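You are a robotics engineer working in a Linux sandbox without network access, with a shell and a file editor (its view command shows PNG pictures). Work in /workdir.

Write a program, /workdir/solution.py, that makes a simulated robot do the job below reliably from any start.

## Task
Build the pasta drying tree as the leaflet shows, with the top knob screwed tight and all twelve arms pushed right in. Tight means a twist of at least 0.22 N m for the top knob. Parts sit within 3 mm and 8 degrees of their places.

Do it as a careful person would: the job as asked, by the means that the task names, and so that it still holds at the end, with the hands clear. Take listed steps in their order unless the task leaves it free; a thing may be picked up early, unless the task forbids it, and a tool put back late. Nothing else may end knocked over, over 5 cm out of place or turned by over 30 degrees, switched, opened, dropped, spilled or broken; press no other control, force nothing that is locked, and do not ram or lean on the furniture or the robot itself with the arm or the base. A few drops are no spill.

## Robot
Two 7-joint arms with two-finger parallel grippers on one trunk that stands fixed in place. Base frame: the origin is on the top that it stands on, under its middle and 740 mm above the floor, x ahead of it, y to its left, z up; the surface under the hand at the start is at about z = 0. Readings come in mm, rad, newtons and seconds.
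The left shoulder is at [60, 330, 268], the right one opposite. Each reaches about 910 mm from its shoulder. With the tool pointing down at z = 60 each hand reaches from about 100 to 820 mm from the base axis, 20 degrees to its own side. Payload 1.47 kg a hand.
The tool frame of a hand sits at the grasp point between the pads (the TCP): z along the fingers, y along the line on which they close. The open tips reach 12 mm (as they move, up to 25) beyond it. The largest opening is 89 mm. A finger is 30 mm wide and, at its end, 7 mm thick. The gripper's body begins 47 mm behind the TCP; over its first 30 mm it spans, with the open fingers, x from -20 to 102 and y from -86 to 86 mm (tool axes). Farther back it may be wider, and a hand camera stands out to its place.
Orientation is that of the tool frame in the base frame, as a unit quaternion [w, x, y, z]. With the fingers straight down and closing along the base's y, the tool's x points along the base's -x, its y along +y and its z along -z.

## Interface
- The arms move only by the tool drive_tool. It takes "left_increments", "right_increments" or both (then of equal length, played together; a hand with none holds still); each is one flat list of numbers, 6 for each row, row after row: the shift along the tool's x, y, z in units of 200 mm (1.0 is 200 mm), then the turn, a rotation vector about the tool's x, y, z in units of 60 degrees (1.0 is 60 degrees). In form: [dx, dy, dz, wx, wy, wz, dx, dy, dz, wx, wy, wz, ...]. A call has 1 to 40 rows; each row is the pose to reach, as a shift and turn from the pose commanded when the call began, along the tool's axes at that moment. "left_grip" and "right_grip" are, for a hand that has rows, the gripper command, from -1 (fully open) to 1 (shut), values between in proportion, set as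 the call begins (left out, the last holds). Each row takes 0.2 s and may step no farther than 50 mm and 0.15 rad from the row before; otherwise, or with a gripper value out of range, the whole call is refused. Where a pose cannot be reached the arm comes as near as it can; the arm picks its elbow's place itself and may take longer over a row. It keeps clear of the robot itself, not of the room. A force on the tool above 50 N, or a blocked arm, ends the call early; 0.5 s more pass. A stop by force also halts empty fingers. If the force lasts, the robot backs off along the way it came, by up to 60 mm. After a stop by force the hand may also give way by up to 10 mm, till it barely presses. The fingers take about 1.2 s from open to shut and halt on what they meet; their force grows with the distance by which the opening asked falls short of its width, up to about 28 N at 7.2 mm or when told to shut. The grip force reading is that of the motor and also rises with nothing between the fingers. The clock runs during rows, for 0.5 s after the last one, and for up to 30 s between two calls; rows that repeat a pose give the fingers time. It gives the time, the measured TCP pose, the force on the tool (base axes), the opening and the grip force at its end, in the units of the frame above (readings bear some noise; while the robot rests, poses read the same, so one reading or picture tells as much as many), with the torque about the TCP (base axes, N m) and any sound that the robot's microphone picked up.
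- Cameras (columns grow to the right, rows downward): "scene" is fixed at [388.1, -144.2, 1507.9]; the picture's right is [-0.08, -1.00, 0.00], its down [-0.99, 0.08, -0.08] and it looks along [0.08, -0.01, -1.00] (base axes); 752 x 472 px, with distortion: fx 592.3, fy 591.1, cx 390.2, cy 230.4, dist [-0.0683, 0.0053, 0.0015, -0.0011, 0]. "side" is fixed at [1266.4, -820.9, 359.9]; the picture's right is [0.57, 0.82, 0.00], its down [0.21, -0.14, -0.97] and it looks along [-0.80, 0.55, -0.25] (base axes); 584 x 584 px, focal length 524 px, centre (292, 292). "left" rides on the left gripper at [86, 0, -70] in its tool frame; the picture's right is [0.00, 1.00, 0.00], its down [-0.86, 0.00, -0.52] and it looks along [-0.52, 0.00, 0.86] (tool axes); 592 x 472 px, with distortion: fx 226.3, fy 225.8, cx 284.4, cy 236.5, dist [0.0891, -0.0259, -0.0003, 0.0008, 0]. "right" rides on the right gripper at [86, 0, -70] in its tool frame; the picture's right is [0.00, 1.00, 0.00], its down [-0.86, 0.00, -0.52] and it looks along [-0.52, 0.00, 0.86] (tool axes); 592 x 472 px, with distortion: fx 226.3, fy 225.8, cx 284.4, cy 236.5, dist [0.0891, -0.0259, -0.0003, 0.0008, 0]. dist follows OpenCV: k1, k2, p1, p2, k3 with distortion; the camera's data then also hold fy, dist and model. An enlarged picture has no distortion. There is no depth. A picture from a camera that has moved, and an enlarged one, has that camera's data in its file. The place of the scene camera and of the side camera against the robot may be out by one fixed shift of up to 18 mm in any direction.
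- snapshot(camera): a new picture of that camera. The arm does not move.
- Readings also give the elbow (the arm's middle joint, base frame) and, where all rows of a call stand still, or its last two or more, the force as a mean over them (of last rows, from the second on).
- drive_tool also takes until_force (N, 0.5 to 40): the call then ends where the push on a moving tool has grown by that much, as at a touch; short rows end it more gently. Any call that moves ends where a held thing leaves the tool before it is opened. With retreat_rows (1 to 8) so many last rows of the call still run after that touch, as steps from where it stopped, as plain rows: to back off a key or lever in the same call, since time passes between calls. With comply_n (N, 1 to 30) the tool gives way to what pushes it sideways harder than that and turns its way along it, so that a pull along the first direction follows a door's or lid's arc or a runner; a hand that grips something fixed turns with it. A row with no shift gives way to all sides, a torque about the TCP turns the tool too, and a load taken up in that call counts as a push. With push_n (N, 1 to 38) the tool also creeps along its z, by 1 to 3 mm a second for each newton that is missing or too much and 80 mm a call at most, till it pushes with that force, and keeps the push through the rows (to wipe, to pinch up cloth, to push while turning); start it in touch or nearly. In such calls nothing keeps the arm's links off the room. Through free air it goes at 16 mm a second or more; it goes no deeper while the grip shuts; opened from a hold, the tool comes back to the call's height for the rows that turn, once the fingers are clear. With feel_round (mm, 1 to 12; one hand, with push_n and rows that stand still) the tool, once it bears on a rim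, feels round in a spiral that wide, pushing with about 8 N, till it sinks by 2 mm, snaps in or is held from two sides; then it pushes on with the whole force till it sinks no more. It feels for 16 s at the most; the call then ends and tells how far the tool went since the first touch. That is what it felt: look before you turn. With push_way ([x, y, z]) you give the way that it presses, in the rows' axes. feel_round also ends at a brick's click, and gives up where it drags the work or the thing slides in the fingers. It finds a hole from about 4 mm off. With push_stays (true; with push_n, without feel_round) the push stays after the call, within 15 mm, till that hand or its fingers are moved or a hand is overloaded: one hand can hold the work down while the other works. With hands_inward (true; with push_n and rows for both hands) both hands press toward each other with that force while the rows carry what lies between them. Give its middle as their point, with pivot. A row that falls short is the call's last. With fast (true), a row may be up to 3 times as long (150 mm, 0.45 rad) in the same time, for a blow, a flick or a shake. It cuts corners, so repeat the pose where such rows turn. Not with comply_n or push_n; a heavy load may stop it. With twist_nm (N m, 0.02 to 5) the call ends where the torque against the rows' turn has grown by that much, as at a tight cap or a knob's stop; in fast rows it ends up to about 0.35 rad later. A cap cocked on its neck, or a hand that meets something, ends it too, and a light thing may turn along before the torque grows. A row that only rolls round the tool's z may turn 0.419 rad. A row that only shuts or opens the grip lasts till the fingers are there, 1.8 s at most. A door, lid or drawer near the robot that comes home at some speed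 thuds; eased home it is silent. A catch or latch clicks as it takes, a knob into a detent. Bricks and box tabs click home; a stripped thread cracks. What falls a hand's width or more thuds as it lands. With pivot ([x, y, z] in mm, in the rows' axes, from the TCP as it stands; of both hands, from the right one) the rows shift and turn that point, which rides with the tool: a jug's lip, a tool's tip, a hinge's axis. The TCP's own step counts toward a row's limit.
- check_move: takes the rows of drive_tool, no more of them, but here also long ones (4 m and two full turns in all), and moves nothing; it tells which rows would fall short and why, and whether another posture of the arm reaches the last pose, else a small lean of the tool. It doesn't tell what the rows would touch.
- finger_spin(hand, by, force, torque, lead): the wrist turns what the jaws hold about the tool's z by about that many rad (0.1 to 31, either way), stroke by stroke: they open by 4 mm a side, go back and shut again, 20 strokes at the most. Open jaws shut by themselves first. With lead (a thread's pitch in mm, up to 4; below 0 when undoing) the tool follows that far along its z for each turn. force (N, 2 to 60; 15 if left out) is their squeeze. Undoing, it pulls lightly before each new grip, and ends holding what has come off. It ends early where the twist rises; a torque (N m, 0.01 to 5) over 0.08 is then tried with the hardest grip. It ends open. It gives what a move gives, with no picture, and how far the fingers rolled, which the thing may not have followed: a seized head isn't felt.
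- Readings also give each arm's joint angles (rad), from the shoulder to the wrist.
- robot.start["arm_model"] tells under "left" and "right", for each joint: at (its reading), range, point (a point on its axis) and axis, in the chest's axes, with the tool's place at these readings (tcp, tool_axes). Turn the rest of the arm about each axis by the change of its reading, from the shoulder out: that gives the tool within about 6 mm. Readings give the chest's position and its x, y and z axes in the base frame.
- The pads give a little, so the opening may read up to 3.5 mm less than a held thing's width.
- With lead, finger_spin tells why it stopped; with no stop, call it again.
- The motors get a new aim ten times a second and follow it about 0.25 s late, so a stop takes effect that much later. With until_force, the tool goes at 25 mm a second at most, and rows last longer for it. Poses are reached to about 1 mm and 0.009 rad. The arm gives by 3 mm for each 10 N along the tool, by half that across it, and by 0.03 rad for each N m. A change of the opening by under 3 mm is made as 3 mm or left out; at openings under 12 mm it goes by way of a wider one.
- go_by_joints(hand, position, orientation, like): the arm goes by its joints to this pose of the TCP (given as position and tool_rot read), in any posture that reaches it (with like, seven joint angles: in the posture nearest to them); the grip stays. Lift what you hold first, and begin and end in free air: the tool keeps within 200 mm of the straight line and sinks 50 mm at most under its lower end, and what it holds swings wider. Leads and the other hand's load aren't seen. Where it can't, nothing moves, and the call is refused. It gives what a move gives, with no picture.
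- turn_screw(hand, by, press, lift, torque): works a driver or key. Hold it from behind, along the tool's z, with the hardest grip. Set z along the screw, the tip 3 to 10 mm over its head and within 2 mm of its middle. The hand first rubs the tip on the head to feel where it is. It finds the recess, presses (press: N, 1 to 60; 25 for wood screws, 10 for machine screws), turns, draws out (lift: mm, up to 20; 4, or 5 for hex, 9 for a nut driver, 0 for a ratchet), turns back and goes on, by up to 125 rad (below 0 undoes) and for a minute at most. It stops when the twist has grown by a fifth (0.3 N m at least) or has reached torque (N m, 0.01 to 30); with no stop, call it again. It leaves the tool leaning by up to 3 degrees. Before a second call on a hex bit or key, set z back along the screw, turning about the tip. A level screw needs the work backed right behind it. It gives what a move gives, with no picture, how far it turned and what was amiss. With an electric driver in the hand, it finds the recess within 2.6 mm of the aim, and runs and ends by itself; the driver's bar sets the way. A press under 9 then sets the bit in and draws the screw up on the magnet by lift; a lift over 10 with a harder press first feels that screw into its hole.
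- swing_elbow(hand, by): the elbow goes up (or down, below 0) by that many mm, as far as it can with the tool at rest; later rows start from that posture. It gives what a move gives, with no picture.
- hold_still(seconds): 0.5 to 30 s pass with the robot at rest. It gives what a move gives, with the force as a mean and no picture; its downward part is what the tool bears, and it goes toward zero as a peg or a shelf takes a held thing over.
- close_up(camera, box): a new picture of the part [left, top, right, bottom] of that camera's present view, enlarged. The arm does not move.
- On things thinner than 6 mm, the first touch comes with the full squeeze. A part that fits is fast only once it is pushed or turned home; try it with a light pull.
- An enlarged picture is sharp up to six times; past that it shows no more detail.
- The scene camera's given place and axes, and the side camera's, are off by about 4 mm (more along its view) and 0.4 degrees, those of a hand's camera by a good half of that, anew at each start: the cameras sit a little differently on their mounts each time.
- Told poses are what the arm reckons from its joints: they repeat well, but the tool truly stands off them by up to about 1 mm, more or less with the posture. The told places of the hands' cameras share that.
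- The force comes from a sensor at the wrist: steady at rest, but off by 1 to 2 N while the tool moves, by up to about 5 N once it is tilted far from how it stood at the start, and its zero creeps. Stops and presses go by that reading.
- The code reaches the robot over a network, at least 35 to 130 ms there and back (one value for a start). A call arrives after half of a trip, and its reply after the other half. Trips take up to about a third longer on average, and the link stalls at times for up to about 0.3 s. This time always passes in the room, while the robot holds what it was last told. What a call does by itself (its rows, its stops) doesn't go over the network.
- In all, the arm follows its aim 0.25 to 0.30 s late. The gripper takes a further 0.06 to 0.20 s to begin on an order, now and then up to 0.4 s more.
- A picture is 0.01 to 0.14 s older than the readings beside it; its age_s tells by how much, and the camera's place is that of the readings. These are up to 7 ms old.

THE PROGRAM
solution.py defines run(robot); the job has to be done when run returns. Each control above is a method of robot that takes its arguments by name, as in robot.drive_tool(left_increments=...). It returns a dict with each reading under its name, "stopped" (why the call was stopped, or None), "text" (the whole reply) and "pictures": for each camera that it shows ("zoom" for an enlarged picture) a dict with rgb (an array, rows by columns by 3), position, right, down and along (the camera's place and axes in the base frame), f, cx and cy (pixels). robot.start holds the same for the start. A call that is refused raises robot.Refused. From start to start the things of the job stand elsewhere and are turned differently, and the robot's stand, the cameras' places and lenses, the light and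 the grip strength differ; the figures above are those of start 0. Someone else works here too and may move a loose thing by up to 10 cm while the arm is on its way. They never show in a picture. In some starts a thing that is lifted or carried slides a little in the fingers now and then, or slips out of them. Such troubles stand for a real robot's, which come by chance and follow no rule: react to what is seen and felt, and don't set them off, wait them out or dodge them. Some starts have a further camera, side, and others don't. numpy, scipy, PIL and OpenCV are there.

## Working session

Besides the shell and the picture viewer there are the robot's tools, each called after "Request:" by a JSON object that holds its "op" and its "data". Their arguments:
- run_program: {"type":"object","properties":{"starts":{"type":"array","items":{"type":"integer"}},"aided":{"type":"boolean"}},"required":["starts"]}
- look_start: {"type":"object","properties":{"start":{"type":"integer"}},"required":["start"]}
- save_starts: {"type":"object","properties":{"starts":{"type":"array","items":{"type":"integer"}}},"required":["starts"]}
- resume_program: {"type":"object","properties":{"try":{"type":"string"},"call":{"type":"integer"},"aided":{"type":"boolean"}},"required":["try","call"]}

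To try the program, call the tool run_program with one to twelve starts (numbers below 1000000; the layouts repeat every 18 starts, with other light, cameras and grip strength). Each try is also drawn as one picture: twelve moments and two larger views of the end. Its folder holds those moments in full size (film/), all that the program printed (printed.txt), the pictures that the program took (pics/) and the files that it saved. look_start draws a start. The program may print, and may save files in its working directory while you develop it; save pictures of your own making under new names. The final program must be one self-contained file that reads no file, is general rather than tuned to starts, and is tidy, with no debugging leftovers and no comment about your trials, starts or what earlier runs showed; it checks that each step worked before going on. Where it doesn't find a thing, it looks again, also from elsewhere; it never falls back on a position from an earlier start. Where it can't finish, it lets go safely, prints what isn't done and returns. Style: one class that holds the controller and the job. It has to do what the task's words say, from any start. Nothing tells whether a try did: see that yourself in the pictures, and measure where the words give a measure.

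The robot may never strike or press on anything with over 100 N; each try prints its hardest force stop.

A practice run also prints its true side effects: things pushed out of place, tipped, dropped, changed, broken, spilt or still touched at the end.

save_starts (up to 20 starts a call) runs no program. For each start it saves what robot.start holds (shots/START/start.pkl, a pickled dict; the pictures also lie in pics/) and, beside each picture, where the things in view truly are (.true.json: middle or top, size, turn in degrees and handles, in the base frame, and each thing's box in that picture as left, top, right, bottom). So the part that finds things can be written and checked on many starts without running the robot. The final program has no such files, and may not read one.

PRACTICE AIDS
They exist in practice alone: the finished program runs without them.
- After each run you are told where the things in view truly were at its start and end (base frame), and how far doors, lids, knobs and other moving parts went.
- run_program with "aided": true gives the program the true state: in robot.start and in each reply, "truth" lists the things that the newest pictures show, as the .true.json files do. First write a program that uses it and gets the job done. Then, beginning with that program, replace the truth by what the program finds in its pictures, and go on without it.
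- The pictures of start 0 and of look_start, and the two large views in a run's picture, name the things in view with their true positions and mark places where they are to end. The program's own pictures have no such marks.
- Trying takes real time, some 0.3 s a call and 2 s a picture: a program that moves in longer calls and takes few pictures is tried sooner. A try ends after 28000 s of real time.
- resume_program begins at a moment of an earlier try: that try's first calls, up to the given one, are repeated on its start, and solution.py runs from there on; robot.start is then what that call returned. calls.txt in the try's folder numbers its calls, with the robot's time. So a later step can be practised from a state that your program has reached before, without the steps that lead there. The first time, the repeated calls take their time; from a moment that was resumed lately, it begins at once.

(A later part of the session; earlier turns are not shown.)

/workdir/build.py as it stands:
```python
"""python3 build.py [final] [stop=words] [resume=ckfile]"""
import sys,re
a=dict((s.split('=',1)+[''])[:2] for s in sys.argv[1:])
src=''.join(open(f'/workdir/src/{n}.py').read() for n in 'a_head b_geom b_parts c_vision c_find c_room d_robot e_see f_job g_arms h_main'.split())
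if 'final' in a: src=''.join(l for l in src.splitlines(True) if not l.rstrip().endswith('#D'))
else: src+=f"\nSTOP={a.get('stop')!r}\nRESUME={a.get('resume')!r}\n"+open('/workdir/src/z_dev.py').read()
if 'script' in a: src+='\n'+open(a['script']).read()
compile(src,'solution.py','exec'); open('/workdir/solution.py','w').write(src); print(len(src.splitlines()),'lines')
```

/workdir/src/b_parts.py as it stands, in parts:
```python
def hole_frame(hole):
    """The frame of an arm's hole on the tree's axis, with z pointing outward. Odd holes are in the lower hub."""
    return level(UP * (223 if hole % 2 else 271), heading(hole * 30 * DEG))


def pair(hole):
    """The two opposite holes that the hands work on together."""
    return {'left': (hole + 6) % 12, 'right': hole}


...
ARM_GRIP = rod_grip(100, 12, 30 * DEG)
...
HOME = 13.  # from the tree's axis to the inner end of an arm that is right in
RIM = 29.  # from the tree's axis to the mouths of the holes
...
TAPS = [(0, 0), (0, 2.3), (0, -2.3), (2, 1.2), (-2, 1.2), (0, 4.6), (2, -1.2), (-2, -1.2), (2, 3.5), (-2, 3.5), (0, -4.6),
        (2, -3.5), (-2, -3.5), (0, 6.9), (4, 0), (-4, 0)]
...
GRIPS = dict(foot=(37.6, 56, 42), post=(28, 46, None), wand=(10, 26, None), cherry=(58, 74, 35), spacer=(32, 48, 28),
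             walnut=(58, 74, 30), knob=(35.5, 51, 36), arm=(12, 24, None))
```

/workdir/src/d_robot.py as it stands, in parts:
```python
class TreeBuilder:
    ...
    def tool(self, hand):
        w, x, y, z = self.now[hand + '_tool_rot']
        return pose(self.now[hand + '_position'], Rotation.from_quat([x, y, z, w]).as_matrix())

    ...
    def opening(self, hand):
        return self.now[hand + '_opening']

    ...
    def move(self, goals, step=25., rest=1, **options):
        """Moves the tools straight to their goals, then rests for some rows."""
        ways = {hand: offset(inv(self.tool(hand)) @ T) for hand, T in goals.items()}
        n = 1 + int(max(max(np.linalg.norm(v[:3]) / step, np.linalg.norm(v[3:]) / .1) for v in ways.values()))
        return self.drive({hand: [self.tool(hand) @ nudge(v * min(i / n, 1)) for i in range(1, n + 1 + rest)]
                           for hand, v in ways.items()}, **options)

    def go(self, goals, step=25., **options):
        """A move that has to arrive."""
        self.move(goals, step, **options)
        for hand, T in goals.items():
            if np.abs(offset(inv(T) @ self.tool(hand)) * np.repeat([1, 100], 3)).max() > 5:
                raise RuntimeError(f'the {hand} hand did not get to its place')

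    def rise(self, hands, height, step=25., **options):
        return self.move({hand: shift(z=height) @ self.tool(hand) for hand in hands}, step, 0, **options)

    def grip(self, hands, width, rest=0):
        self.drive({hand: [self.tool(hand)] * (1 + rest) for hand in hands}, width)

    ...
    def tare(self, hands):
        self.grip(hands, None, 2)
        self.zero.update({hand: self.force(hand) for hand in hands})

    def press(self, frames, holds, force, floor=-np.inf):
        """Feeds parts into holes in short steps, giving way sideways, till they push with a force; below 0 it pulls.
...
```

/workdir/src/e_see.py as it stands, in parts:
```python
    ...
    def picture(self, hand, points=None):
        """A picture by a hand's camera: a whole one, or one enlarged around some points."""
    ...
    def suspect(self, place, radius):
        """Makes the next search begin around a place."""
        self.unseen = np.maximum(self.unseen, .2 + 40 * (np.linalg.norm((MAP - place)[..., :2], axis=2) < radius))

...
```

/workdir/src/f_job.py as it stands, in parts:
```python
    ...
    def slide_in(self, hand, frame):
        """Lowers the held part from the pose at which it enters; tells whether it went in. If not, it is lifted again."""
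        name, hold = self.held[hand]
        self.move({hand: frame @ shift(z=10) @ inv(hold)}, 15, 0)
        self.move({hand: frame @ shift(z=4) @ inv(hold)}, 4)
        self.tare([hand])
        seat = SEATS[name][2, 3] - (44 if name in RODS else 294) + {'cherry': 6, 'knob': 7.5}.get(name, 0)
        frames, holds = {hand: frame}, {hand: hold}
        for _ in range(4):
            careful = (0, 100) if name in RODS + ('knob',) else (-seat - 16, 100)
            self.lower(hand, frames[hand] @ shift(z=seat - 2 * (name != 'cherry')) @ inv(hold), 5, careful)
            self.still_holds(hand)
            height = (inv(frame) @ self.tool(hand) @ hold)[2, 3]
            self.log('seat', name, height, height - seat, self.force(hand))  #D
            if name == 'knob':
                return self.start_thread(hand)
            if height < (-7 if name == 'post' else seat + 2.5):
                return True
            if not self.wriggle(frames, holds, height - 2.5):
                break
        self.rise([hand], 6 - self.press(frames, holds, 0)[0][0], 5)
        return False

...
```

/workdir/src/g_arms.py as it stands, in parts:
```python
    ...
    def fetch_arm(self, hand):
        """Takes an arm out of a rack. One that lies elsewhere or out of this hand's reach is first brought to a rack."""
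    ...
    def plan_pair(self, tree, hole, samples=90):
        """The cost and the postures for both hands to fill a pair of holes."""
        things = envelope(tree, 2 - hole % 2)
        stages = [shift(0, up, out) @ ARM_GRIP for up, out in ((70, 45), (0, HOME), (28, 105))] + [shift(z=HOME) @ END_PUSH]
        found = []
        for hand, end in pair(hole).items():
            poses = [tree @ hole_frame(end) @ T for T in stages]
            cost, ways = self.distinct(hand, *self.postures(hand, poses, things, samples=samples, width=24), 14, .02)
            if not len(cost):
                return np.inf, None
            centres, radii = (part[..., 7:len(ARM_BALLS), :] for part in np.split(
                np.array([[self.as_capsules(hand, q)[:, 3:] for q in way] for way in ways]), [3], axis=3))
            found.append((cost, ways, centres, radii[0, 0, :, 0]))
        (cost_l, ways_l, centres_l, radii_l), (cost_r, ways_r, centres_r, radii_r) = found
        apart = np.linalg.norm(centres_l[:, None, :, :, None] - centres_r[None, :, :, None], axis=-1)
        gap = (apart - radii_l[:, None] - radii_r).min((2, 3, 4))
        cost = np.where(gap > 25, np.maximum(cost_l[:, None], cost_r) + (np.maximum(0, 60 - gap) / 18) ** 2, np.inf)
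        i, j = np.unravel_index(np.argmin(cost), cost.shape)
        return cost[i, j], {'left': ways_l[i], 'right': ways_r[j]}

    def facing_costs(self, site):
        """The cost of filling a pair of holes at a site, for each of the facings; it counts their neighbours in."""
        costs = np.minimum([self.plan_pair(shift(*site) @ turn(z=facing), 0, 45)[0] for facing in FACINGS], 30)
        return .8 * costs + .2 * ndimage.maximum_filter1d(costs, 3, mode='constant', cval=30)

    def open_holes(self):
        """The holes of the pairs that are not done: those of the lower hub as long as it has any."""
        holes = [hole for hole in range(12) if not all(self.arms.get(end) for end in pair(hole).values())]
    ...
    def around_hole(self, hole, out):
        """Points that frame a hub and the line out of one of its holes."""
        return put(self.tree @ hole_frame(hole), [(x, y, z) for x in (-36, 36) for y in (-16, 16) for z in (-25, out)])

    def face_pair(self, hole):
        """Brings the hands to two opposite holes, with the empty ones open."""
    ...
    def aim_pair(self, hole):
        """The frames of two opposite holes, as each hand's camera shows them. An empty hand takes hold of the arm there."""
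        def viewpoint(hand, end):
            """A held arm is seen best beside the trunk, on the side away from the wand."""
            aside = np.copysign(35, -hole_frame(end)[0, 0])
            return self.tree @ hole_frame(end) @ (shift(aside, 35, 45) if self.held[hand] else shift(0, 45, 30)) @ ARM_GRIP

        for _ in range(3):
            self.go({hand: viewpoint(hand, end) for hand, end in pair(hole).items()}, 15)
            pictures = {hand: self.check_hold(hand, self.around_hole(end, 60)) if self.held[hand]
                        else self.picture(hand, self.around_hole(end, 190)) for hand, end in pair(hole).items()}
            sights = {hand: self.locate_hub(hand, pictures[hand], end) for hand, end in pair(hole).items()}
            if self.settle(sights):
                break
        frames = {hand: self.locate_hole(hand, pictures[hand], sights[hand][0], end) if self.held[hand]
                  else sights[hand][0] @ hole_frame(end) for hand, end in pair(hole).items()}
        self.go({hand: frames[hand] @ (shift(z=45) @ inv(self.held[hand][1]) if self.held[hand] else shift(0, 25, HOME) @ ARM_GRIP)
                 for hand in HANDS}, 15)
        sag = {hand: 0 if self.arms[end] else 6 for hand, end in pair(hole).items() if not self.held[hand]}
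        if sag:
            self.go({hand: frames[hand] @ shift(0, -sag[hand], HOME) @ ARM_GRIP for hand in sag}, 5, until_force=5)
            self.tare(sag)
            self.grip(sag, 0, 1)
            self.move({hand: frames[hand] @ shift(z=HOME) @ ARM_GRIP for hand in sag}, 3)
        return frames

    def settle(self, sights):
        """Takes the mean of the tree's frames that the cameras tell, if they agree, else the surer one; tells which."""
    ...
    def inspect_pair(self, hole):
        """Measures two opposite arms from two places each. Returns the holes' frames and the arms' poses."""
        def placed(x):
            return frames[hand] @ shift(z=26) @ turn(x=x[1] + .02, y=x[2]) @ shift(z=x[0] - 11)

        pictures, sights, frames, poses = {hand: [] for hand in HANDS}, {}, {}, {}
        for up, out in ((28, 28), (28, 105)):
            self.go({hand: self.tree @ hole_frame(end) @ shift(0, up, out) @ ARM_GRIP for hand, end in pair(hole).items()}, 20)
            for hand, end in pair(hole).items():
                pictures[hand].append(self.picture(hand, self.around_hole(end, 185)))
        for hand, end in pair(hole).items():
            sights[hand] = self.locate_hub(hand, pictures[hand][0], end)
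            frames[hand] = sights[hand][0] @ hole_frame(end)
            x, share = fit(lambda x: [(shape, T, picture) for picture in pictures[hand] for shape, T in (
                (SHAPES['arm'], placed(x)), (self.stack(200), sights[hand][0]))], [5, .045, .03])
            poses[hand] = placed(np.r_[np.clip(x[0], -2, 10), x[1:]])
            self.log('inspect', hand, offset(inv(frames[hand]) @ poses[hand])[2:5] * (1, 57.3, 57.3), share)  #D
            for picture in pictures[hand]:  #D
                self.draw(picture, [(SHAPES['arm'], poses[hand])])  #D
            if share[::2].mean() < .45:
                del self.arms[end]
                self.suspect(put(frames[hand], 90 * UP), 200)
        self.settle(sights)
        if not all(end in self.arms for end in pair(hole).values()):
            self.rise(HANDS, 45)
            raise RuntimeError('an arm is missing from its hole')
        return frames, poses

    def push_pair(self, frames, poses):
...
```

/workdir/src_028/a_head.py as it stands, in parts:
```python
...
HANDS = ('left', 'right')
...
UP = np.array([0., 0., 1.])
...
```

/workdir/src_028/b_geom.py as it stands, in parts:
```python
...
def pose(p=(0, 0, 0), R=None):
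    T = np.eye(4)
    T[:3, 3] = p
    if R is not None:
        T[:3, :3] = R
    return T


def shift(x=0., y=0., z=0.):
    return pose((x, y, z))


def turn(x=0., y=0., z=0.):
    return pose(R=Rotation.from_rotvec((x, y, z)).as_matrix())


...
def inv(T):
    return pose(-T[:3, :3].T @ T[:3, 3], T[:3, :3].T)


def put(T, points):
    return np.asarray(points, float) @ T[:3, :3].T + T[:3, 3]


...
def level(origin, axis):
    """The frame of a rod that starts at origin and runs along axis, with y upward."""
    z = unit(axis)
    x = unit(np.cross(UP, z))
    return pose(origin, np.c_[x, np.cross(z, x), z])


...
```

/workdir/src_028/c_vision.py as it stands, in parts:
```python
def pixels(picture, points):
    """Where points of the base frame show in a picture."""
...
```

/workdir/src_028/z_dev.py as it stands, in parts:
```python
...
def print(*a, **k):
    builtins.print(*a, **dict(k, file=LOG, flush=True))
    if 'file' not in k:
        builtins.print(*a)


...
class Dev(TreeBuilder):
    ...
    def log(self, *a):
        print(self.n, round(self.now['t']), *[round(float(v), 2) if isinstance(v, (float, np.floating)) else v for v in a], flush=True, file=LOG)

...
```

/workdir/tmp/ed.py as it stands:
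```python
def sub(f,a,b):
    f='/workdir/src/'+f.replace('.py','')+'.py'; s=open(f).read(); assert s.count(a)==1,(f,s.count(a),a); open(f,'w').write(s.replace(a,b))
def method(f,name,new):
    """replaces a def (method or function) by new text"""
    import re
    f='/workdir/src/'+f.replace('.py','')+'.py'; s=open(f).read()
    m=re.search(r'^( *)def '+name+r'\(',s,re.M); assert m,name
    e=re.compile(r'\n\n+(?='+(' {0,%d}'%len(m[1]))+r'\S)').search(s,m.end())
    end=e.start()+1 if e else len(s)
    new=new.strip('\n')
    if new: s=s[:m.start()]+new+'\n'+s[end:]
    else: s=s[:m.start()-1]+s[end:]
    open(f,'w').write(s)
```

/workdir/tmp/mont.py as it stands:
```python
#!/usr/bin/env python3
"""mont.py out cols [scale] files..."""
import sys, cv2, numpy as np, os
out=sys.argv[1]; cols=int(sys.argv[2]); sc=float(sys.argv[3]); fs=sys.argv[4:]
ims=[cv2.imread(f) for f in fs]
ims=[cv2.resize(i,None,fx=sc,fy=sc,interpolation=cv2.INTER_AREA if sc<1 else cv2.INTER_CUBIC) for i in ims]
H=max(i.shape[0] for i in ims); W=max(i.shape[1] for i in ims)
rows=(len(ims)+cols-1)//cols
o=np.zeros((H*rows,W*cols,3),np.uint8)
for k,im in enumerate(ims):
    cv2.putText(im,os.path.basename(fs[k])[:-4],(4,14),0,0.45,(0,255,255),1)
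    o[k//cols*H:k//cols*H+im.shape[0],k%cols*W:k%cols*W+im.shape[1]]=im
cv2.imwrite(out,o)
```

```bash
cd /workdir; cat > tmp/s41.py <<'E'
def script(b):
    hole = 4
    b.fetch_arm('left')
    b.face_pair(hole)
    frames = b.aim_pair(hole)
    holds = {hand: inv(b.tool(hand)) @ frames[hand] @ shift(z=HOME) for hand in HANDS}
    loose, apart = ['left'], 42

    def show(tag):
        for cam in ('scene', 'side', 'left', 'right'):
            try:
                if cam in HANDS:
                    p = b.picture(cam, b.around_hole(pair(hole)[cam], 60))
                else:
                    q = b.robot.snapshot(camera=cam)['pictures'][cam]; b.n += 1
                    u, _, v = np.linalg.svd(np.c_[q['right'], q['down'], q['along']])
                    at = pixels(dict(q, eye=pose(q['position'], u @ v)), put(b.tree, 271 * UP))
                    p = b.robot.close_up(camera=cam, box=[at[0] - 50, at[1] - 40, at[0] + 50, at[1] + 40])['pictures']['zoom']; b.n += 1
                cv2.imwrite(f'x_{tag}_{cam}.png', p['rgb'][..., ::-1])
                for t in b.truth or []:
                    if 'arm' in t['name'] and t['centre'][2] > 250:
                        b.log('   truth', cam, t['name'], put(inv(frames['left']), t['centre']), {k: v for k, v in t.items() if k not in ('name', 'centre', 'box')})
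            except Exception as e:
                b.log('no', cam, e)

    for across, up in TAPS:
        holds.update({hand: b.held[hand][1] @ turn(x=-up / 200) @ shift(-across, -up) for hand in loose})
        b.go({hand: frames[hand] @ shift(z=RIM + 4 if hand in loose else 13) @ inv(holds[hand]) for hand in HANDS}, 6)
        b.tare(loose)
        felt = dict(frames)
        reached = b.press(felt, holds, 10, apart - 5)[0].sum()
        b.log('tap', across, up, loose, apart, reached)
        if reached > apart - 3.2:
            if across == up == 0:
                show('miss')
            b.press(felt, holds, 0)
            continue
        break
    show('in')
    b.log('== bottom')
    b.press(felt, holds, 28, 20)
    show('bottom')
    b.log('== pull')
    pulls = b.press(felt, holds, -3)[1]
    if pulls[0] > -1.2:
        base = holds['left']
        for ax, ay in ((.05, 0), (-.05, 0), (0, .05), (0, -.05)):
            b.log('== tilt', ax, ay)
            holds['left'] = base @ turn(x=ax, y=ay)
            b.press(felt, holds, 18, 28)
            if b.press(felt, holds, -3)[1][0] < -1.2:
                break
    show('end')
E
python3 build.py resume=/workdir/runs/028_start82/ck0959.pkl script=tmp/s41.py; sed -n 957,962p runs/028_start82/calls.txt | cut -c1-150
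```

```text
2222 lines
957 1265.7 s drive_tool
958 1267.1 s drive_tool
959 1268.8 s drive_tool
960 1269.8 s go_by_joints
961 1271.0 s drive_tool
962 1271.0 s close_up
```

Request:
{"op": "resume_program", "data": {"try": "028_start82", "call": 959, "aided": true}}

```text
start 82: the program crashed; ended at 1271 s after 3 calls; force stops 0; side effects: none; picture: runs/029_start82/film.png
truly, at the start (base frame, mm): marble foot middle [350.0, -289.0, 22.0], turned -84.0 degrees; beech post middle [506.0, -84.0, 30.0], turned 38.0 degrees; noodle wand middle [474.0, -131.0, 21.0], turned 38.0 degrees; beech spacer middle [334.0, -72.0, 10.0], turned -93.0 degrees; cherry hub middle [538.0, -467.0, 14.0], turned 168.0 degrees; drying arm middle [817.0, -322.0, 6.0], turned 133.0 degrees; drying arm middle [706.0, -316.0, 22.0], turned 130.0 degrees; drying arm middle [678.0, -339.0, 22.0], turned 130.0 degrees; drying arm middle [650.0, -363.0, 22.0], turned 130.0 degrees; drying arm middle [623.0, -386.0, 22.0], turned 130.0 degrees; drying arm middle [595.0, -409.0, 22.0], turned 130.0 degrees; walnut hub middle [503.0, -571.0, 14.0], turned 98.0 degrees; drying arm middle [249.0, 182.0, 22.0], turned 151.0 degrees; drying arm middle [232.0, 151.0, 22.0], turned 151.0 degrees; drying arm middle [214.0, 118.0, 22.0], turned 151.0 degrees; drying arm middle [197.0, 87.0, 22.0], turned 151.0 degrees
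truly, at the end (base frame, mm): marble foot middle [351.0, -280.0, 22.0], turned 172.0 degrees; beech post middle [351.0, -280.0, 157.0], turned -8.0 degrees; noodle wand middle [302.0, -242.0, 108.0], turned 10.0 degrees; beech spacer middle [351.0, -280.0, 247.0], turned 106.0 degrees; cherry hub middle [351.0, -280.0, 223.0], turned 50.0 degrees; drying arm middle [817.0, -322.0, 6.0], turned 133.0 degrees; drying arm middle [294.0, -347.0, 221.0], turned -130.0 degrees; drying arm middle [335.0, -387.0, 19.0], turned -103.0 degrees; drying arm middle [524.0, -309.0, 6.0], turned -164.0 degrees; drying arm middle [554.0, -504.0, 6.0], turned 145.0 degrees; drying arm middle [264.0, -265.0, 221.0], turned 170.0 degrees; walnut hub middle [351.0, -280.0, 271.0], turned -11.0 degrees; drying arm middle [250.0, 183.0, 22.0], turned 151.0 degrees; drying arm middle [438.0, -295.0, 221.0], turned 170.0 degrees; drying arm middle [406.0, -211.0, 221.0], turned -129.0 degrees; drying arm middle [321.0, -197.0, 223.0], turned -70.0 degrees
Traceback (most recent call last):
  File "solution.py", line 2165, in run
    script(b) if 'script' in globals() else b.build()
    ~~~~~~^^^
  File "solution.py", line 2172, in script
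    b.fetch_arm('left')
    ~~~~~~~~~~~^^^^^^^^
  File "solution.py", line 1736, in fetch_arm
    part = self.hover(taker, guess, grip)
  File "solution.py", line 1273, in hover
    return self.measure(hand, part)
           ~~~~~~~~~~~~^^^^^^^^^^^^
  File "solution.py", line 1164, in measure
    raise RuntimeError(f'the {name} is not where it was')
RuntimeError: the arm is not where it was
```

```bash
cd /workdir; ls runs/029_start82; cat runs/029_start82/log.txt | cut -c1-200; cat tmp/un.sh
```

```text
calls.txt
dump.zip
film
film.png
log.txt
pics
printed.txt
solution.py
959 1269 choose_arm left 0.92 ('left', array([215.88, 118.53,  22.  ]), False)
962 1271 measure arm [227.47  98.92   6.  ] [-30.31   0.  ] [-0.05, 0.07] (0.08, 7.1, -0.9) False
#!/bin/bash
# unpack dumps of all runs
cd /workdir/runs; for z in */dump.zip; do [ -f "$z" ] && python3 -c "
import zipfile,sys,os
zipfile.ZipFile('$z').extractall(os.path.dirname('$z')); os.remove('$z')"; done; true
```

```bash
cd /workdir; bash tmp/un.sh; ls runs/029_start82 runs/029_start82/pics; tail -5 runs/029_start82/calls.txt
```

```text
runs/029_start82:
calls.txt
ent0962_3.pkl
film
film.png
fit0962_3.jpg
log.txt
pic0962.pkl
pics
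printed.txt
solution.py

runs/029_start82/pics:
1023_zoom.json
1023_zoom.png
958 1266.8 s drive_tool
959 1268.6 s drive_tool
960 1270.0 s go_by_joints
961 1271.2 s drive_tool
962 1271.2 s close_up
```

View /workdir/runs/029_start82/film.png

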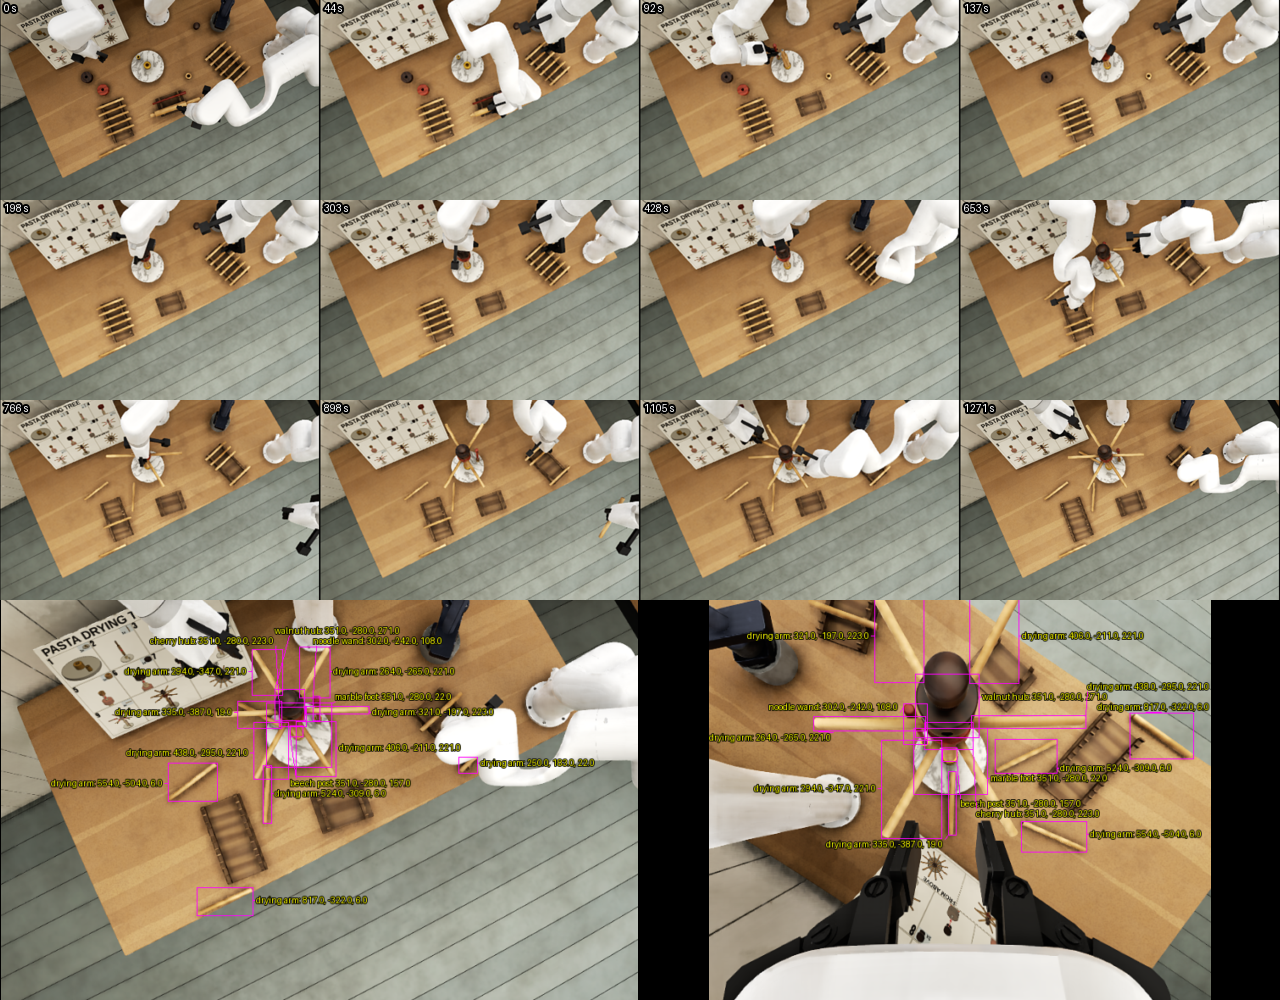

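```bash
cd /workdir; python3 - <<'E'
s=open('tmp/s41.py').read()
s=s.replace("""    b.fetch_arm('left')
""","""    for _ in range(4):
        try:
            b.fetch_arm('left')
            break
        except RuntimeError as e:
            b.log('trouble', e)
""")
open('tmp/s41.py','w').write(s)
E
python3 build.py resume=/workdir/runs/028_start82/ck0959.pkl script=tmp/s41.py
```

```text
2227 lines
```

Request:
{"op": "resume_program", "data": {"try": "028_start82", "call": 959, "aided": true}}

```text
start 82: the program ran to its end; ended at 1352 s after 94 calls; force stops 0; side effects: pt arm10 is still touched; picture: runs/030_start82/film.png
truly, at the start (base frame, mm): marble foot middle [350.0, -289.0, 22.0], turned -84.0 degrees; beech post middle [506.0, -84.0, 30.0], turned 38.0 degrees; noodle wand middle [474.0, -131.0, 21.0], turned 38.0 degrees; beech spacer middle [334.0, -72.0, 10.0], turned -93.0 degrees; cherry hub middle [538.0, -467.0, 14.0], turned 168.0 degrees; drying arm middle [817.0, -322.0, 6.0], turned 133.0 degrees; drying arm middle [706.0, -316.0, 22.0], turned 130.0 degrees; drying arm middle [678.0, -339.0, 22.0], turned 130.0 degrees; drying arm middle [650.0, -363.0, 22.0], turned 130.0 degrees; drying arm middle [623.0, -386.0, 22.0], turned 130.0 degrees; drying arm middle [595.0, -409.0, 22.0], turned 130.0 degrees; walnut hub middle [503.0, -571.0, 14.0], turned 98.0 degrees; drying arm middle [249.0, 182.0, 22.0], turned 151.0 degrees; drying arm middle [232.0, 151.0, 22.0], turned 151.0 degrees; drying arm middle [214.0, 118.0, 22.0], turned 151.0 degrees; drying arm middle [197.0, 87.0, 22.0], turned 151.0 degrees
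truly, at the end (base frame, mm): marble foot middle [351.0, -280.0, 22.0], turned 172.0 degrees; beech post middle [352.0, -277.0, 157.0], turned -8.0 degrees; noodle wand middle [302.0, -242.0, 108.0], turned 10.0 degrees; beech spacer middle [352.0, -275.0, 247.0], turned 106.0 degrees; cherry hub middle [352.0, -275.0, 223.0], turned 50.0 degrees; drying arm middle [817.0, -322.0, 6.0], turned 133.0 degrees; drying arm middle [296.0, -343.0, 224.0], turned -130.0 degrees; drying arm middle [335.0, -388.0, 19.0], turned -103.0 degrees; drying arm middle [524.0, -309.0, 6.0], turned -164.0 degrees; drying arm middle [554.0, -504.0, 6.0], turned 145.0 degrees; drying arm middle [265.0, -261.0, 222.0], turned 170.0 degrees; walnut hub middle [352.0, -274.0, 271.0], turned -11.0 degrees; drying arm middle [250.0, 183.0, 22.0], turned 151.0 degrees; drying arm middle [439.0, -290.0, 221.0], turned 170.0 degrees; drying arm middle [407.0, -207.0, 219.0], turned -129.0 degrees; drying arm middle [322.0, -193.0, 221.0], turned -70.0 degrees
```

```bash
cd /workdir; bash tmp/un.sh; sed 's/  */ /g' runs/030_start82/log.txt | cut -c1-190; ls runs/030_start82/x_*
```

```text
959 1269 choose_arm left 0.92 ('left', array([215.88, 118.53, 22. ]), False)
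962 1271 measure arm [227.44 98.9 6. ] [-30.45 0. ] [-0.01, 0.13] (0.11, 7.2, -0.7) False
962 1271 trouble the arm is not where it was
962 1271 choose_arm left 0.92 ('left', array([197. , 86.97, 22. ]), False)
965 1274 measure arm [189.64 80.01 6. ] [-33.44 0. ] [-0.05, 0.1] (0.02, 25.2, -2.4) False
965 1274 trouble the arm is not where it was
965 1274 choose_arm left 13.94 ('left', array([175.63, 59.79, 6. ]), True)
969 1278 measure arm [181.1 55.54 21.37] [151.27 0.42] [0.88, 0.59, 0.98] (0.98, 21.4, 0.4) True
969 1278 choose_arm left 1.13 ('left', array([181.1 , 55.54, 21.37]), False)
973 1282 measure arm [180.29 55.98 22. ] [151.32 0. ] [0.91, 0.61] (0.95, 21.7, 0.3) True
975 1287 ! drive_tool stopped in row 13 (left hand): the force on the tool changed by as much as was asked
977 1290 take left arm [ 1.85 0.38 -1.93] 11.6
979 1292 face 4 0.86
986 1300 hold left arm 0.89 0.91 [ 1.12 0.03 -0.6 -0.26 -0.15 0. ] tip [ 0.97 0.29 -0.42] 
987 1300 locate left [ 5.62 -6.7 -0.72] [-0.4 -0.13 0.04] [0.86 0.62 0.91 0.55 0. 0.84 0.84 0.89]
987 1300 locate right [ 5.42 -7.72 -0.9 ] [-0.24 0.35 -0.1 ] [0.91 0.57 0.66 0.25 0.95 0.91 0.15]
987 1300 locate left [-0.05 0.24 -0.28] [-0.28 0.01 -0.88] [0.92 0.89]
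994 1311 10 [-0.3 -0.1 33.4 0. 0. 13. ] [-0.1 0. 0.1 0. 0. 0. ] [ 0. 0. 0. -0.6 0.3 -0.4]
995 1312 10 [-0.6 0.4 30.5 -0.1 0. 13. ] [-0.1 0. 0.1 0. 0. 0. ] [ 0.2 0.1 -0.2 -1.1 0.4 -0.5]
996 1313 10 [ 0.5 0.2 29.3 0. 0. 13. ] [-0.1 0. 0.1 0. 0. 0. ] [ 0.1 0.3 -0.2 -0.8 0.2 -0.4]
997 1314 10 [ 0.5 -0.3 27.2 0.1 0. 13. ] [-0.2 0. 0.1 0. 0. 0. ] [ 0.2 0.1 0.1 -0.7 0.2 -0.5]
998 1315 10 [ 0. -0.3 24.2 0.2 0. 13. ] [ 0.2 -0. -0.2 0. 0. 0. ] [ 0.2 -0.2 -0.1 -0.9 0.2 -0.4]
999 1316 10 [ 0.2 0.2 22.6 -0.5 -0.1 13.5] [ 0.3 -0. -0.2 0. 0. 0. ] [ 0.2 -0.3 -0.1 -0.8 0.4 -0.4]
999 1316 tap 0 0 ['left'] 42 36.18
1005 1316 == bottom
1005 1316 28 [ 0.2 0.2 22.6 -0.5 -0.1 13.5] [ 0.3 -0. -0.2 0. 0. 0. ] [ 0.2 -0.3 -0.1 -0.8 0.4 -0.4]
1006 1317 28 [ 0.2 -0.5 20.7 -0.4 0. 13.5] [-0.1 -0.1 0.1 0. 0. 0. ] [ 0.3 0.4 -0.1 -0.9 0.3 -0.1]
1007 1318 28 [-0. -0.4 19. 0.6 -0.1 13.2] [-0.2 0. 0.1 0. 0. 0. ] [ 0.3 -0.1 0.6 -0.9 -0.1 -0.1]
1008 1319 28 [-0.1 -0. 17. -0.4 0.1 13.6] [ 0. -0. -0.2 0. 0. 0. ] [-0.1 -0.3 0.2 -0.5 0. 0.1]
1009 1320 28 [-0.5 0.3 15.2 -0.2 0. 10.9] [-0.2 0.1 -0.2 0. 0. 0. ] [ 0.1 -1. 1.9 -0.4 -0.1 -0.3]
1010 1321 28 [-0. 0.1 15.4 -0.2 0. 11. ] [ 0.2 0. -0. 0. 0. 0. ] [-0.2 -1.5 1.2 -0.6 -0.4 -0.3]
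1011 1322 28 [ 0. 0.6 14.4 -0.2 0. 11. ] [ 0.1 -0.1 0. 0. 0. 0. ] [-0.1 -0.2 2.4 -0.5 -0.4 -0.2]
1012 1323 28 [ 0.1 0.5 14.4 0.6 -0.1 9.1] [ 0.1 -0.1 0. 0. 0. 0. ] [-0.1 0.3 2.3 -0.7 -0.2 -0.5]
1013 1324 28 [-0.2 0.6 14.8 0.4 0. 6.5] [ 0.4 0. -0.1 0. 0. 0. ] [-0.1 1.6 2. -0.2 0. -0.3]
1014 1325 28 [-0.3 0.4 14.9 0.4 0.1 6.6] [0.1 0. 0.2 0. 0. 0. ] [-0.1 0.7 1.1 -0.4 0. -0.2]
1015 1326 28 [-0.4 0.2 14.4 -0.6 0. 7.1] [-0.1 -0. 0.2 0. 0. 0. ] [ 0.1 1.8 2.4 -0.6 0.3 -0.4]
1016 1327 28 [ 0.5 0.1 14.5 -0.3 0.2 4.4] [-0.1 0.1 -0.1 0. 0. 0. ] [-0.1 0.9 1.7 -0.6 0.2 -0.4]
1022 1327 == pull
1022 1327 -3 [ 0.5 0.1 14.5 -0.3 0.2 4.4] [-0.1 0.1 -0.1 0. 0. 0. ] [-0.1 0.9 1.7 -0.6 0.2 -0.4]
1023 1328 -3 [ 0.5 -0.4 16.9 0.4 0.2 5.6] [ 0. -0. -0.2 0. 0. 0. ] [-0.3 0.6 -0.4 -0.5 0.2 -0.5]
1024 1330 -3 [-0.3 -0.6 18.3 0.1 0.2 7.1] [-0.3 0. 0. 0. 0. 0. ] [-0.1 0.4 -0.2 -0.1 0. 0. ]
1025 1330 -3 [ 0.1 -1. 19.2 -0.1 0.1 8.9] [-0.4 -0. -0.1 0. 0. 0. ] [-0.2 0.3 -0.2 -0.5 0.2 -0. ]
1026 1331 -3 [ 0.2 -1. 20.7 -0.5 0.1 10.4] [-0. 0. 0.2 0. 0. 0. ] [-0.1 -1.5 -0.4 -0.1 0. -0.3]
1027 1332 -3 [-0. -0.8 22.1 0.4 -0.4 12.2] [0. 0. 0.3 0. 0. 0. ] [-0.1 -2.5 -0.8 -0.4 0.4 -0.4]
1028 1333 -3 [-0.4 -0.6 23.3 0.1 -0.3 13.5] [ 0. -0. 0.1 0. 0. 0. ] [ 0.2 -2.6 -0.7 -0.5 0.3 -0.5]
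1029 1334 -3 [ 0.1 0.3 24.4 0.7 -0.1 14.5] [ 0.1 0.1 -0.1 0. 0. 0. ] [ 0.1 -2.4 -0.4 -0.4 0.5 -0.5]
1030 1335 -3 [ 0.5 0.5 26.6 0.4 0.7 15.8] [-0.2 0. -0. 0. 0. 0. ] [ 0.2 -2.4 -0.7 -0.5 0.2 -0. ]
1031 1336 -3 [ 0.5 0.5 27.7 -0.1 -0.4 17.2] [ 0. -0.2 -0.1 0. 0. 0. ] [ 0.4 -1.4 -0.7 -0.8 0.1 -0.3]
1031 1336 == tilt 0.05 0
1031 1336 18 [ 0.5 0.5 27.7 -0.1 -0.4 17.2] [ 2.9 -0.2 -0.1 0. 0. 0. ] [ 0.4 -1.4 -0.7 -0.8 0.1 -0.3]
1032 1337 18 [-0.2 0.9 25.4 -0. -0.4 17.2] [ 1.5 -0.2 -0.1 0. 0. 0. ] [ 0.1 -0.2 -0.3 -0.6 0. -0.3]
1033 1338 18 [-0.2 0.7 23.2 -1.2 0.5 17.7] [ 0.3 -0.1 -0.2 0. 0. 0. ] [-0. 1.1 -0.1 -0.3 0.1 -0.4]
1034 1339 18 [-0.8 0.8 20.8 0.3 0.5 18.1] [ 0.3 0.4 -0. 0. 0. 0. ] [ 0.3 3.1 0.6 -0.4 0.2 -0.4]
1035 1340 18 [-0.7 0.6 20. 0.2 -0.4 15.7] [0.2 0.1 0.1 0. 0. 0. ] [-0.3 2.7 0.7 -0.3 0.4 -0.2]
1036 1341 18 [ 0.5 0.1 18.2 0.2 -0.4 15.7] [ 0.2 -0. 0. 0. 0. 0. ] [-0.3 3. 0.9 -0.4 0.1 -0. ]
1037 1342 18 [ 0.5 -0.5 16.3 0.2 0.5 13.2] [-0.2 -0.1 -0. 0. 0. 0. ] [ 0.4 2.5 1.4 -0.5 0.1 -0.4]
1038 1343 18 [ 0.1 -1. 15.9 0. -0.3 10.9] [-0.3 -0.2 0.1 0.1 -0. 0.1] [ 0.3 1.3 1.6 -0.7 0.2 -0.2]
1038 1343 -3 [ 0.1 -1. 15.9 0. -0.3 10.9] [-0.3 -0.2 0.1 0.1 -0. 0.1] [ 0.3 1.3 1.6 -0.7 0.2 -0.2]
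1039 1344 -3 [ 0.2 -1. 17. -0.4 0.7 12.4] [-0.1 -0.1 -0.1 0. 0. 0. ] [-0.1 -0.1 -0.2 -0.1 0.3 -0.6]
1040 1345 -3 [ 0.4 -1.3 18.5 0.5 -0.9 14. ] [-0.5 -0.1 -0.1 0. 0. 0. ] [ 0.1 -1.7 -0.4 -0.3 0.1 -0.8]
1041 1346 -3 [-0.4 -1. 20.1 -0.3 0.5 15.7] [-0.2 -0.1 0.1 0. 0. 0. ] [-0.1 -2.8 -0.5 -0.6 0.2 -0.5]
1042 1347 -3 [ 0.4 -0.1 21.9 0.2 -0.5 16.3] [-0.1 0.4 -0.1 0. 0. 0. ] [ 0.3 -2.7 -0.7 -0.2 0.1 -0.2]
1043 1348 -3 [-0.3 -0.2 23.2 -0.2 0.3 18. ] [ 0.3 -0. 0.1 0. 0. 0. ] [ 0. -2.7 -0.5 -0.3 0.3 -0. ]
1044 1349 -3 [ 0.5 0.2 23.6 -0.3 0.3 19.7] [ 0. -0.1 0. 0. 0. 0. ] [-0. -2.3 -0.6 0. 0.2 0. ]
1045 1350 -3 [ 0.1 0.2 25.4 0.5 0.2 21.5] [-0. -0.1 0.1 0. 0. 0. ] [ 0.2 -2.4 -0.4 -0.3 0.1 -0.5]
1046 1351 -3 [-0.5 0.6 26.5 0. 0.2 23.1] [ 0.1 -0.1 0.1 0. 0. 0. ] [ 0.2 -1.1 -0.4 -0.2 0.1 -0.2]
1047 1352 -3 [-0.5 0.5 28.4 -0.3 0.3 24.4] [0.3 0.4 0.1 0. 0. 0. ] [ 0.8 -0.2 -1.4 -0.1 0.5 -0.3]
1053 1352 end cpu 3 real 150
runs/030_start82/x_bottom_left.png
runs/030_start82/x_bottom_right.png
runs/030_start82/x_bottom_scene.png
runs/030_start82/x_bottom_side.png
runs/030_start82/x_end_left.png
runs/030_start82/x_end_right.png
runs/030_start82/x_end_scene.png
runs/030_start82/x_end_side.png
runs/030_start82/x_in_left.png
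runs/030_start82/x_in_right.png
runs/030_start82/x_in_scene.png
runs/030_start82/x_in_side.png
```

```bash
cd /workdir; python3 tmp/mont.py tmp/m.png 3 0.8 runs/030_start82/x_in_{left,right,side}.png runs/030_start82/x_bottom_{left,right,scene}.png; python3 -c "
import cv2; print(cv2.imread('/workdir/tmp/m.png').shape)"
```

```text
(934, 1806, 3)
```

View /workdir/tmp/m.png

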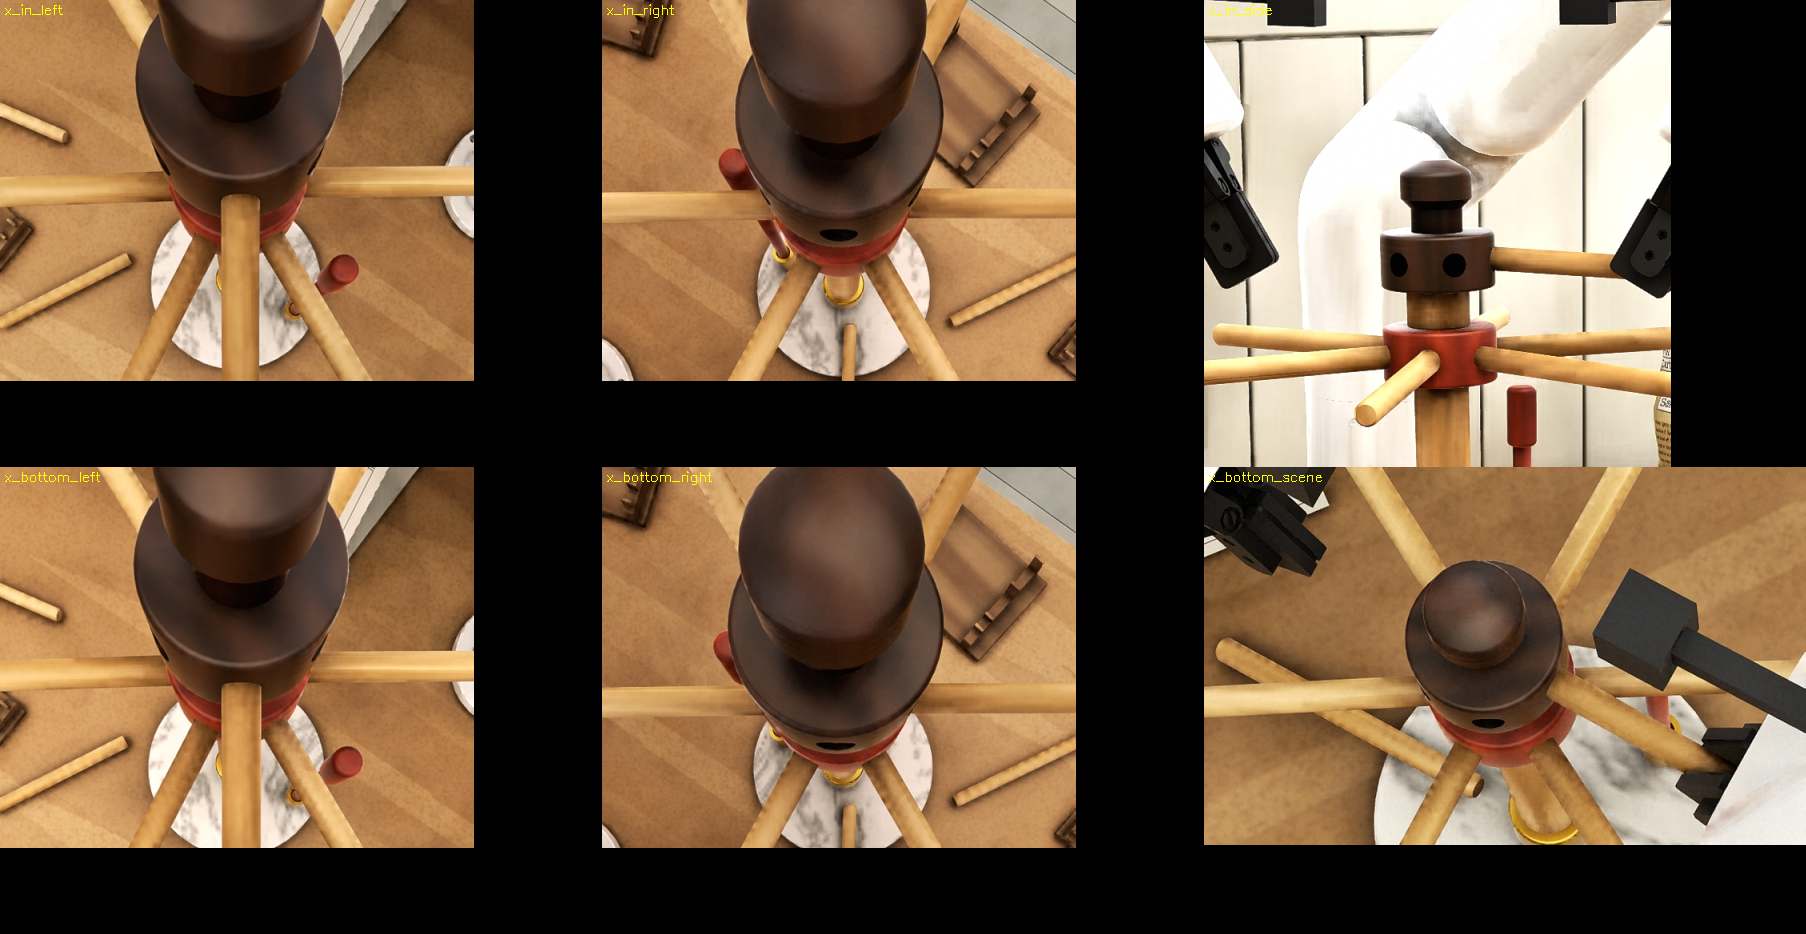

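```bash
cd /workdir; cat > tmp/e42.py <<'E'
import sys; sys.path.insert(0,'/workdir/tmp')
from ed import *
sub('g_arms',"""        sag = {hand: 0 if self.arms[end] else 6 for hand, end in pair(hole).items() if not self.held[hand]}
        if sag:
            self.go({hand: frames[hand] @ shift(0, -sag[hand], HOME) @ ARM_GRIP for hand in sag}, 5, until_force=5)
            self.tare(sag)
            self.grip(sag, 0, 1)
            self.move({hand: frames[hand] @ shift(z=HOME) @ ARM_GRIP for hand in sag}, 3)
        return frames
""","""        for hand, end in pair(hole).items():
            if not self.held[hand]:
                self.steady_arm(hand, end, frames[hand])
        return frames

    def steady_arm(self, hand, hole, frame):
        \"\"\"Takes hold of the arm that sticks in a hole, and lifts it level.\"\"\"
        self.go({hand: frame @ shift(0, 0 if self.arms[hole] else -6, HOME) @ ARM_GRIP}, 5, until_force=5)
        self.tare([hand])
        self.grip([hand], 0, 1)
        if abs(self.opening(hand) - GRIPS['arm'][0]) > 4:
            self.grip([hand], 38)
            self.rise(HANDS, 75, 15)
            self.miss_arm(hole)
        self.move({hand: frame @ shift(z=HOME) @ ARM_GRIP}, 3)

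    def miss_arm(self, hole):
        \"\"\"Notes that an arm has fallen from a hole, and ends the step.\"\"\"
        del self.arms[hole]
        self.suspect(put(self.tree @ hole_frame(hole), 90 * UP), 200)
        raise RuntimeError('an arm is missing from its hole')
""")
sub('g_arms',"""            if share[::2].mean() < .45:
                del self.arms[end]
                self.suspect(put(frames[hand], 90 * UP), 200)
        self.settle(sights)
        if not all(end in self.arms for end in pair(hole).values()):
            self.rise(HANDS, 45)
            raise RuntimeError('an arm is missing from its hole')
        return frames, poses
""","""            if share[::2].mean() < .45:
                self.rise(HANDS, 45)
                self.miss_arm(end)
        self.settle(sights)
        return frames, poses
""")
E
python3 tmp/e42.py; python3 build.py resume=/workdir/runs/028_start82/ck0959.pkl
```

```text
2179 lines
```

Request:
{"op": "resume_program", "data": {"try": "028_start82", "call": 959, "aided": true}}

```text
start 82: the program ran to its end; ended at 1591 s after 258 calls; force stops 0; side effects: none; picture: runs/031_start82/film.png
truly, at the start (base frame, mm): marble foot middle [350.0, -289.0, 22.0], turned -84.0 degrees; beech post middle [506.0, -84.0, 30.0], turned 38.0 degrees; noodle wand middle [474.0, -131.0, 21.0], turned 38.0 degrees; beech spacer middle [334.0, -72.0, 10.0], turned -93.0 degrees; cherry hub middle [538.0, -467.0, 14.0], turned 168.0 degrees; drying arm middle [817.0, -322.0, 6.0], turned 133.0 degrees; drying arm middle [706.0, -316.0, 22.0], turned 130.0 degrees; drying arm middle [678.0, -339.0, 22.0], turned 130.0 degrees; drying arm middle [650.0, -363.0, 22.0], turned 130.0 degrees; drying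 arm middle [623.0, -386.0, 22.0], turned 130.0 degrees; drying arm middle [595.0, -409.0, 22.0], turned 130.0 degrees; walnut hub middle [503.0, -571.0, 14.0], turned 98.0 degrees; drying arm middle [249.0, 182.0, 22.0], turned 151.0 degrees; drying arm middle [232.0, 151.0, 22.0], turned 151.0 degrees; drying arm middle [214.0, 118.0, 22.0], turned 151.0 degrees; drying arm middle [197.0, 87.0, 22.0], turned 151.0 degrees
truly, at the end (base frame, mm): marble foot middle [351.0, -280.0, 22.0], turned 172.0 degrees; beech post middle [351.0, -280.0, 157.0], turned -8.0 degrees; noodle wand middle [302.0, -242.0, 108.0], turned 10.0 degrees; beech spacer middle [351.0, -280.0, 247.0], turned 106.0 degrees; cherry hub middle [351.0, -280.0, 223.0], turned 51.0 degrees; drying arm middle [817.0, -322.0, 6.0], turned 133.0 degrees; drying arm middle [295.0, -348.0, 221.0], turned -129.0 degrees; drying arm middle [334.0, -388.0, 19.0], turned -103.0 degrees; drying arm middle [524.0, -309.0, 6.0], turned -164.0 degrees; drying arm middle [336.0, -367.0, 270.0], turned 81.0 degrees; drying arm middle [264.0, -266.0, 221.0], turned 171.0 degrees; walnut hub middle [351.0, -280.0, 271.0], turned -10.0 degrees; drying arm middle [366.0, -193.0, 270.0], turned -100.0 degrees; drying arm middle [438.0, -294.0, 221.0], turned 171.0 degrees; drying arm middle [406.0, -211.0, 221.0], turned -128.0 degrees; drying arm middle [320.0, -198.0, 222.0], turned -70.0 degrees
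Could not push in 6 arms: the arm is not where it was
Could not push in 6 arms: the arm is not where it was
Could not push in 6 arms: an arm is missing from its hole
Could not push in 6 arms: the arm is not where it was
Could not push in 4 arms: the arm is not where it was
Could not push in 4 arms: the right hand did not get an arm
Could not push in 4 arms: the right hand did not get an arm
Could not push in 4 arms: the right hand did not get an arm
Could not push in 4 arms: the right hand did not get an arm
Could not push in 4 arms: the right hand did not get an arm
Could not push in 4 arms: the right hand did not get an arm
Not done: push in 4 arms
```

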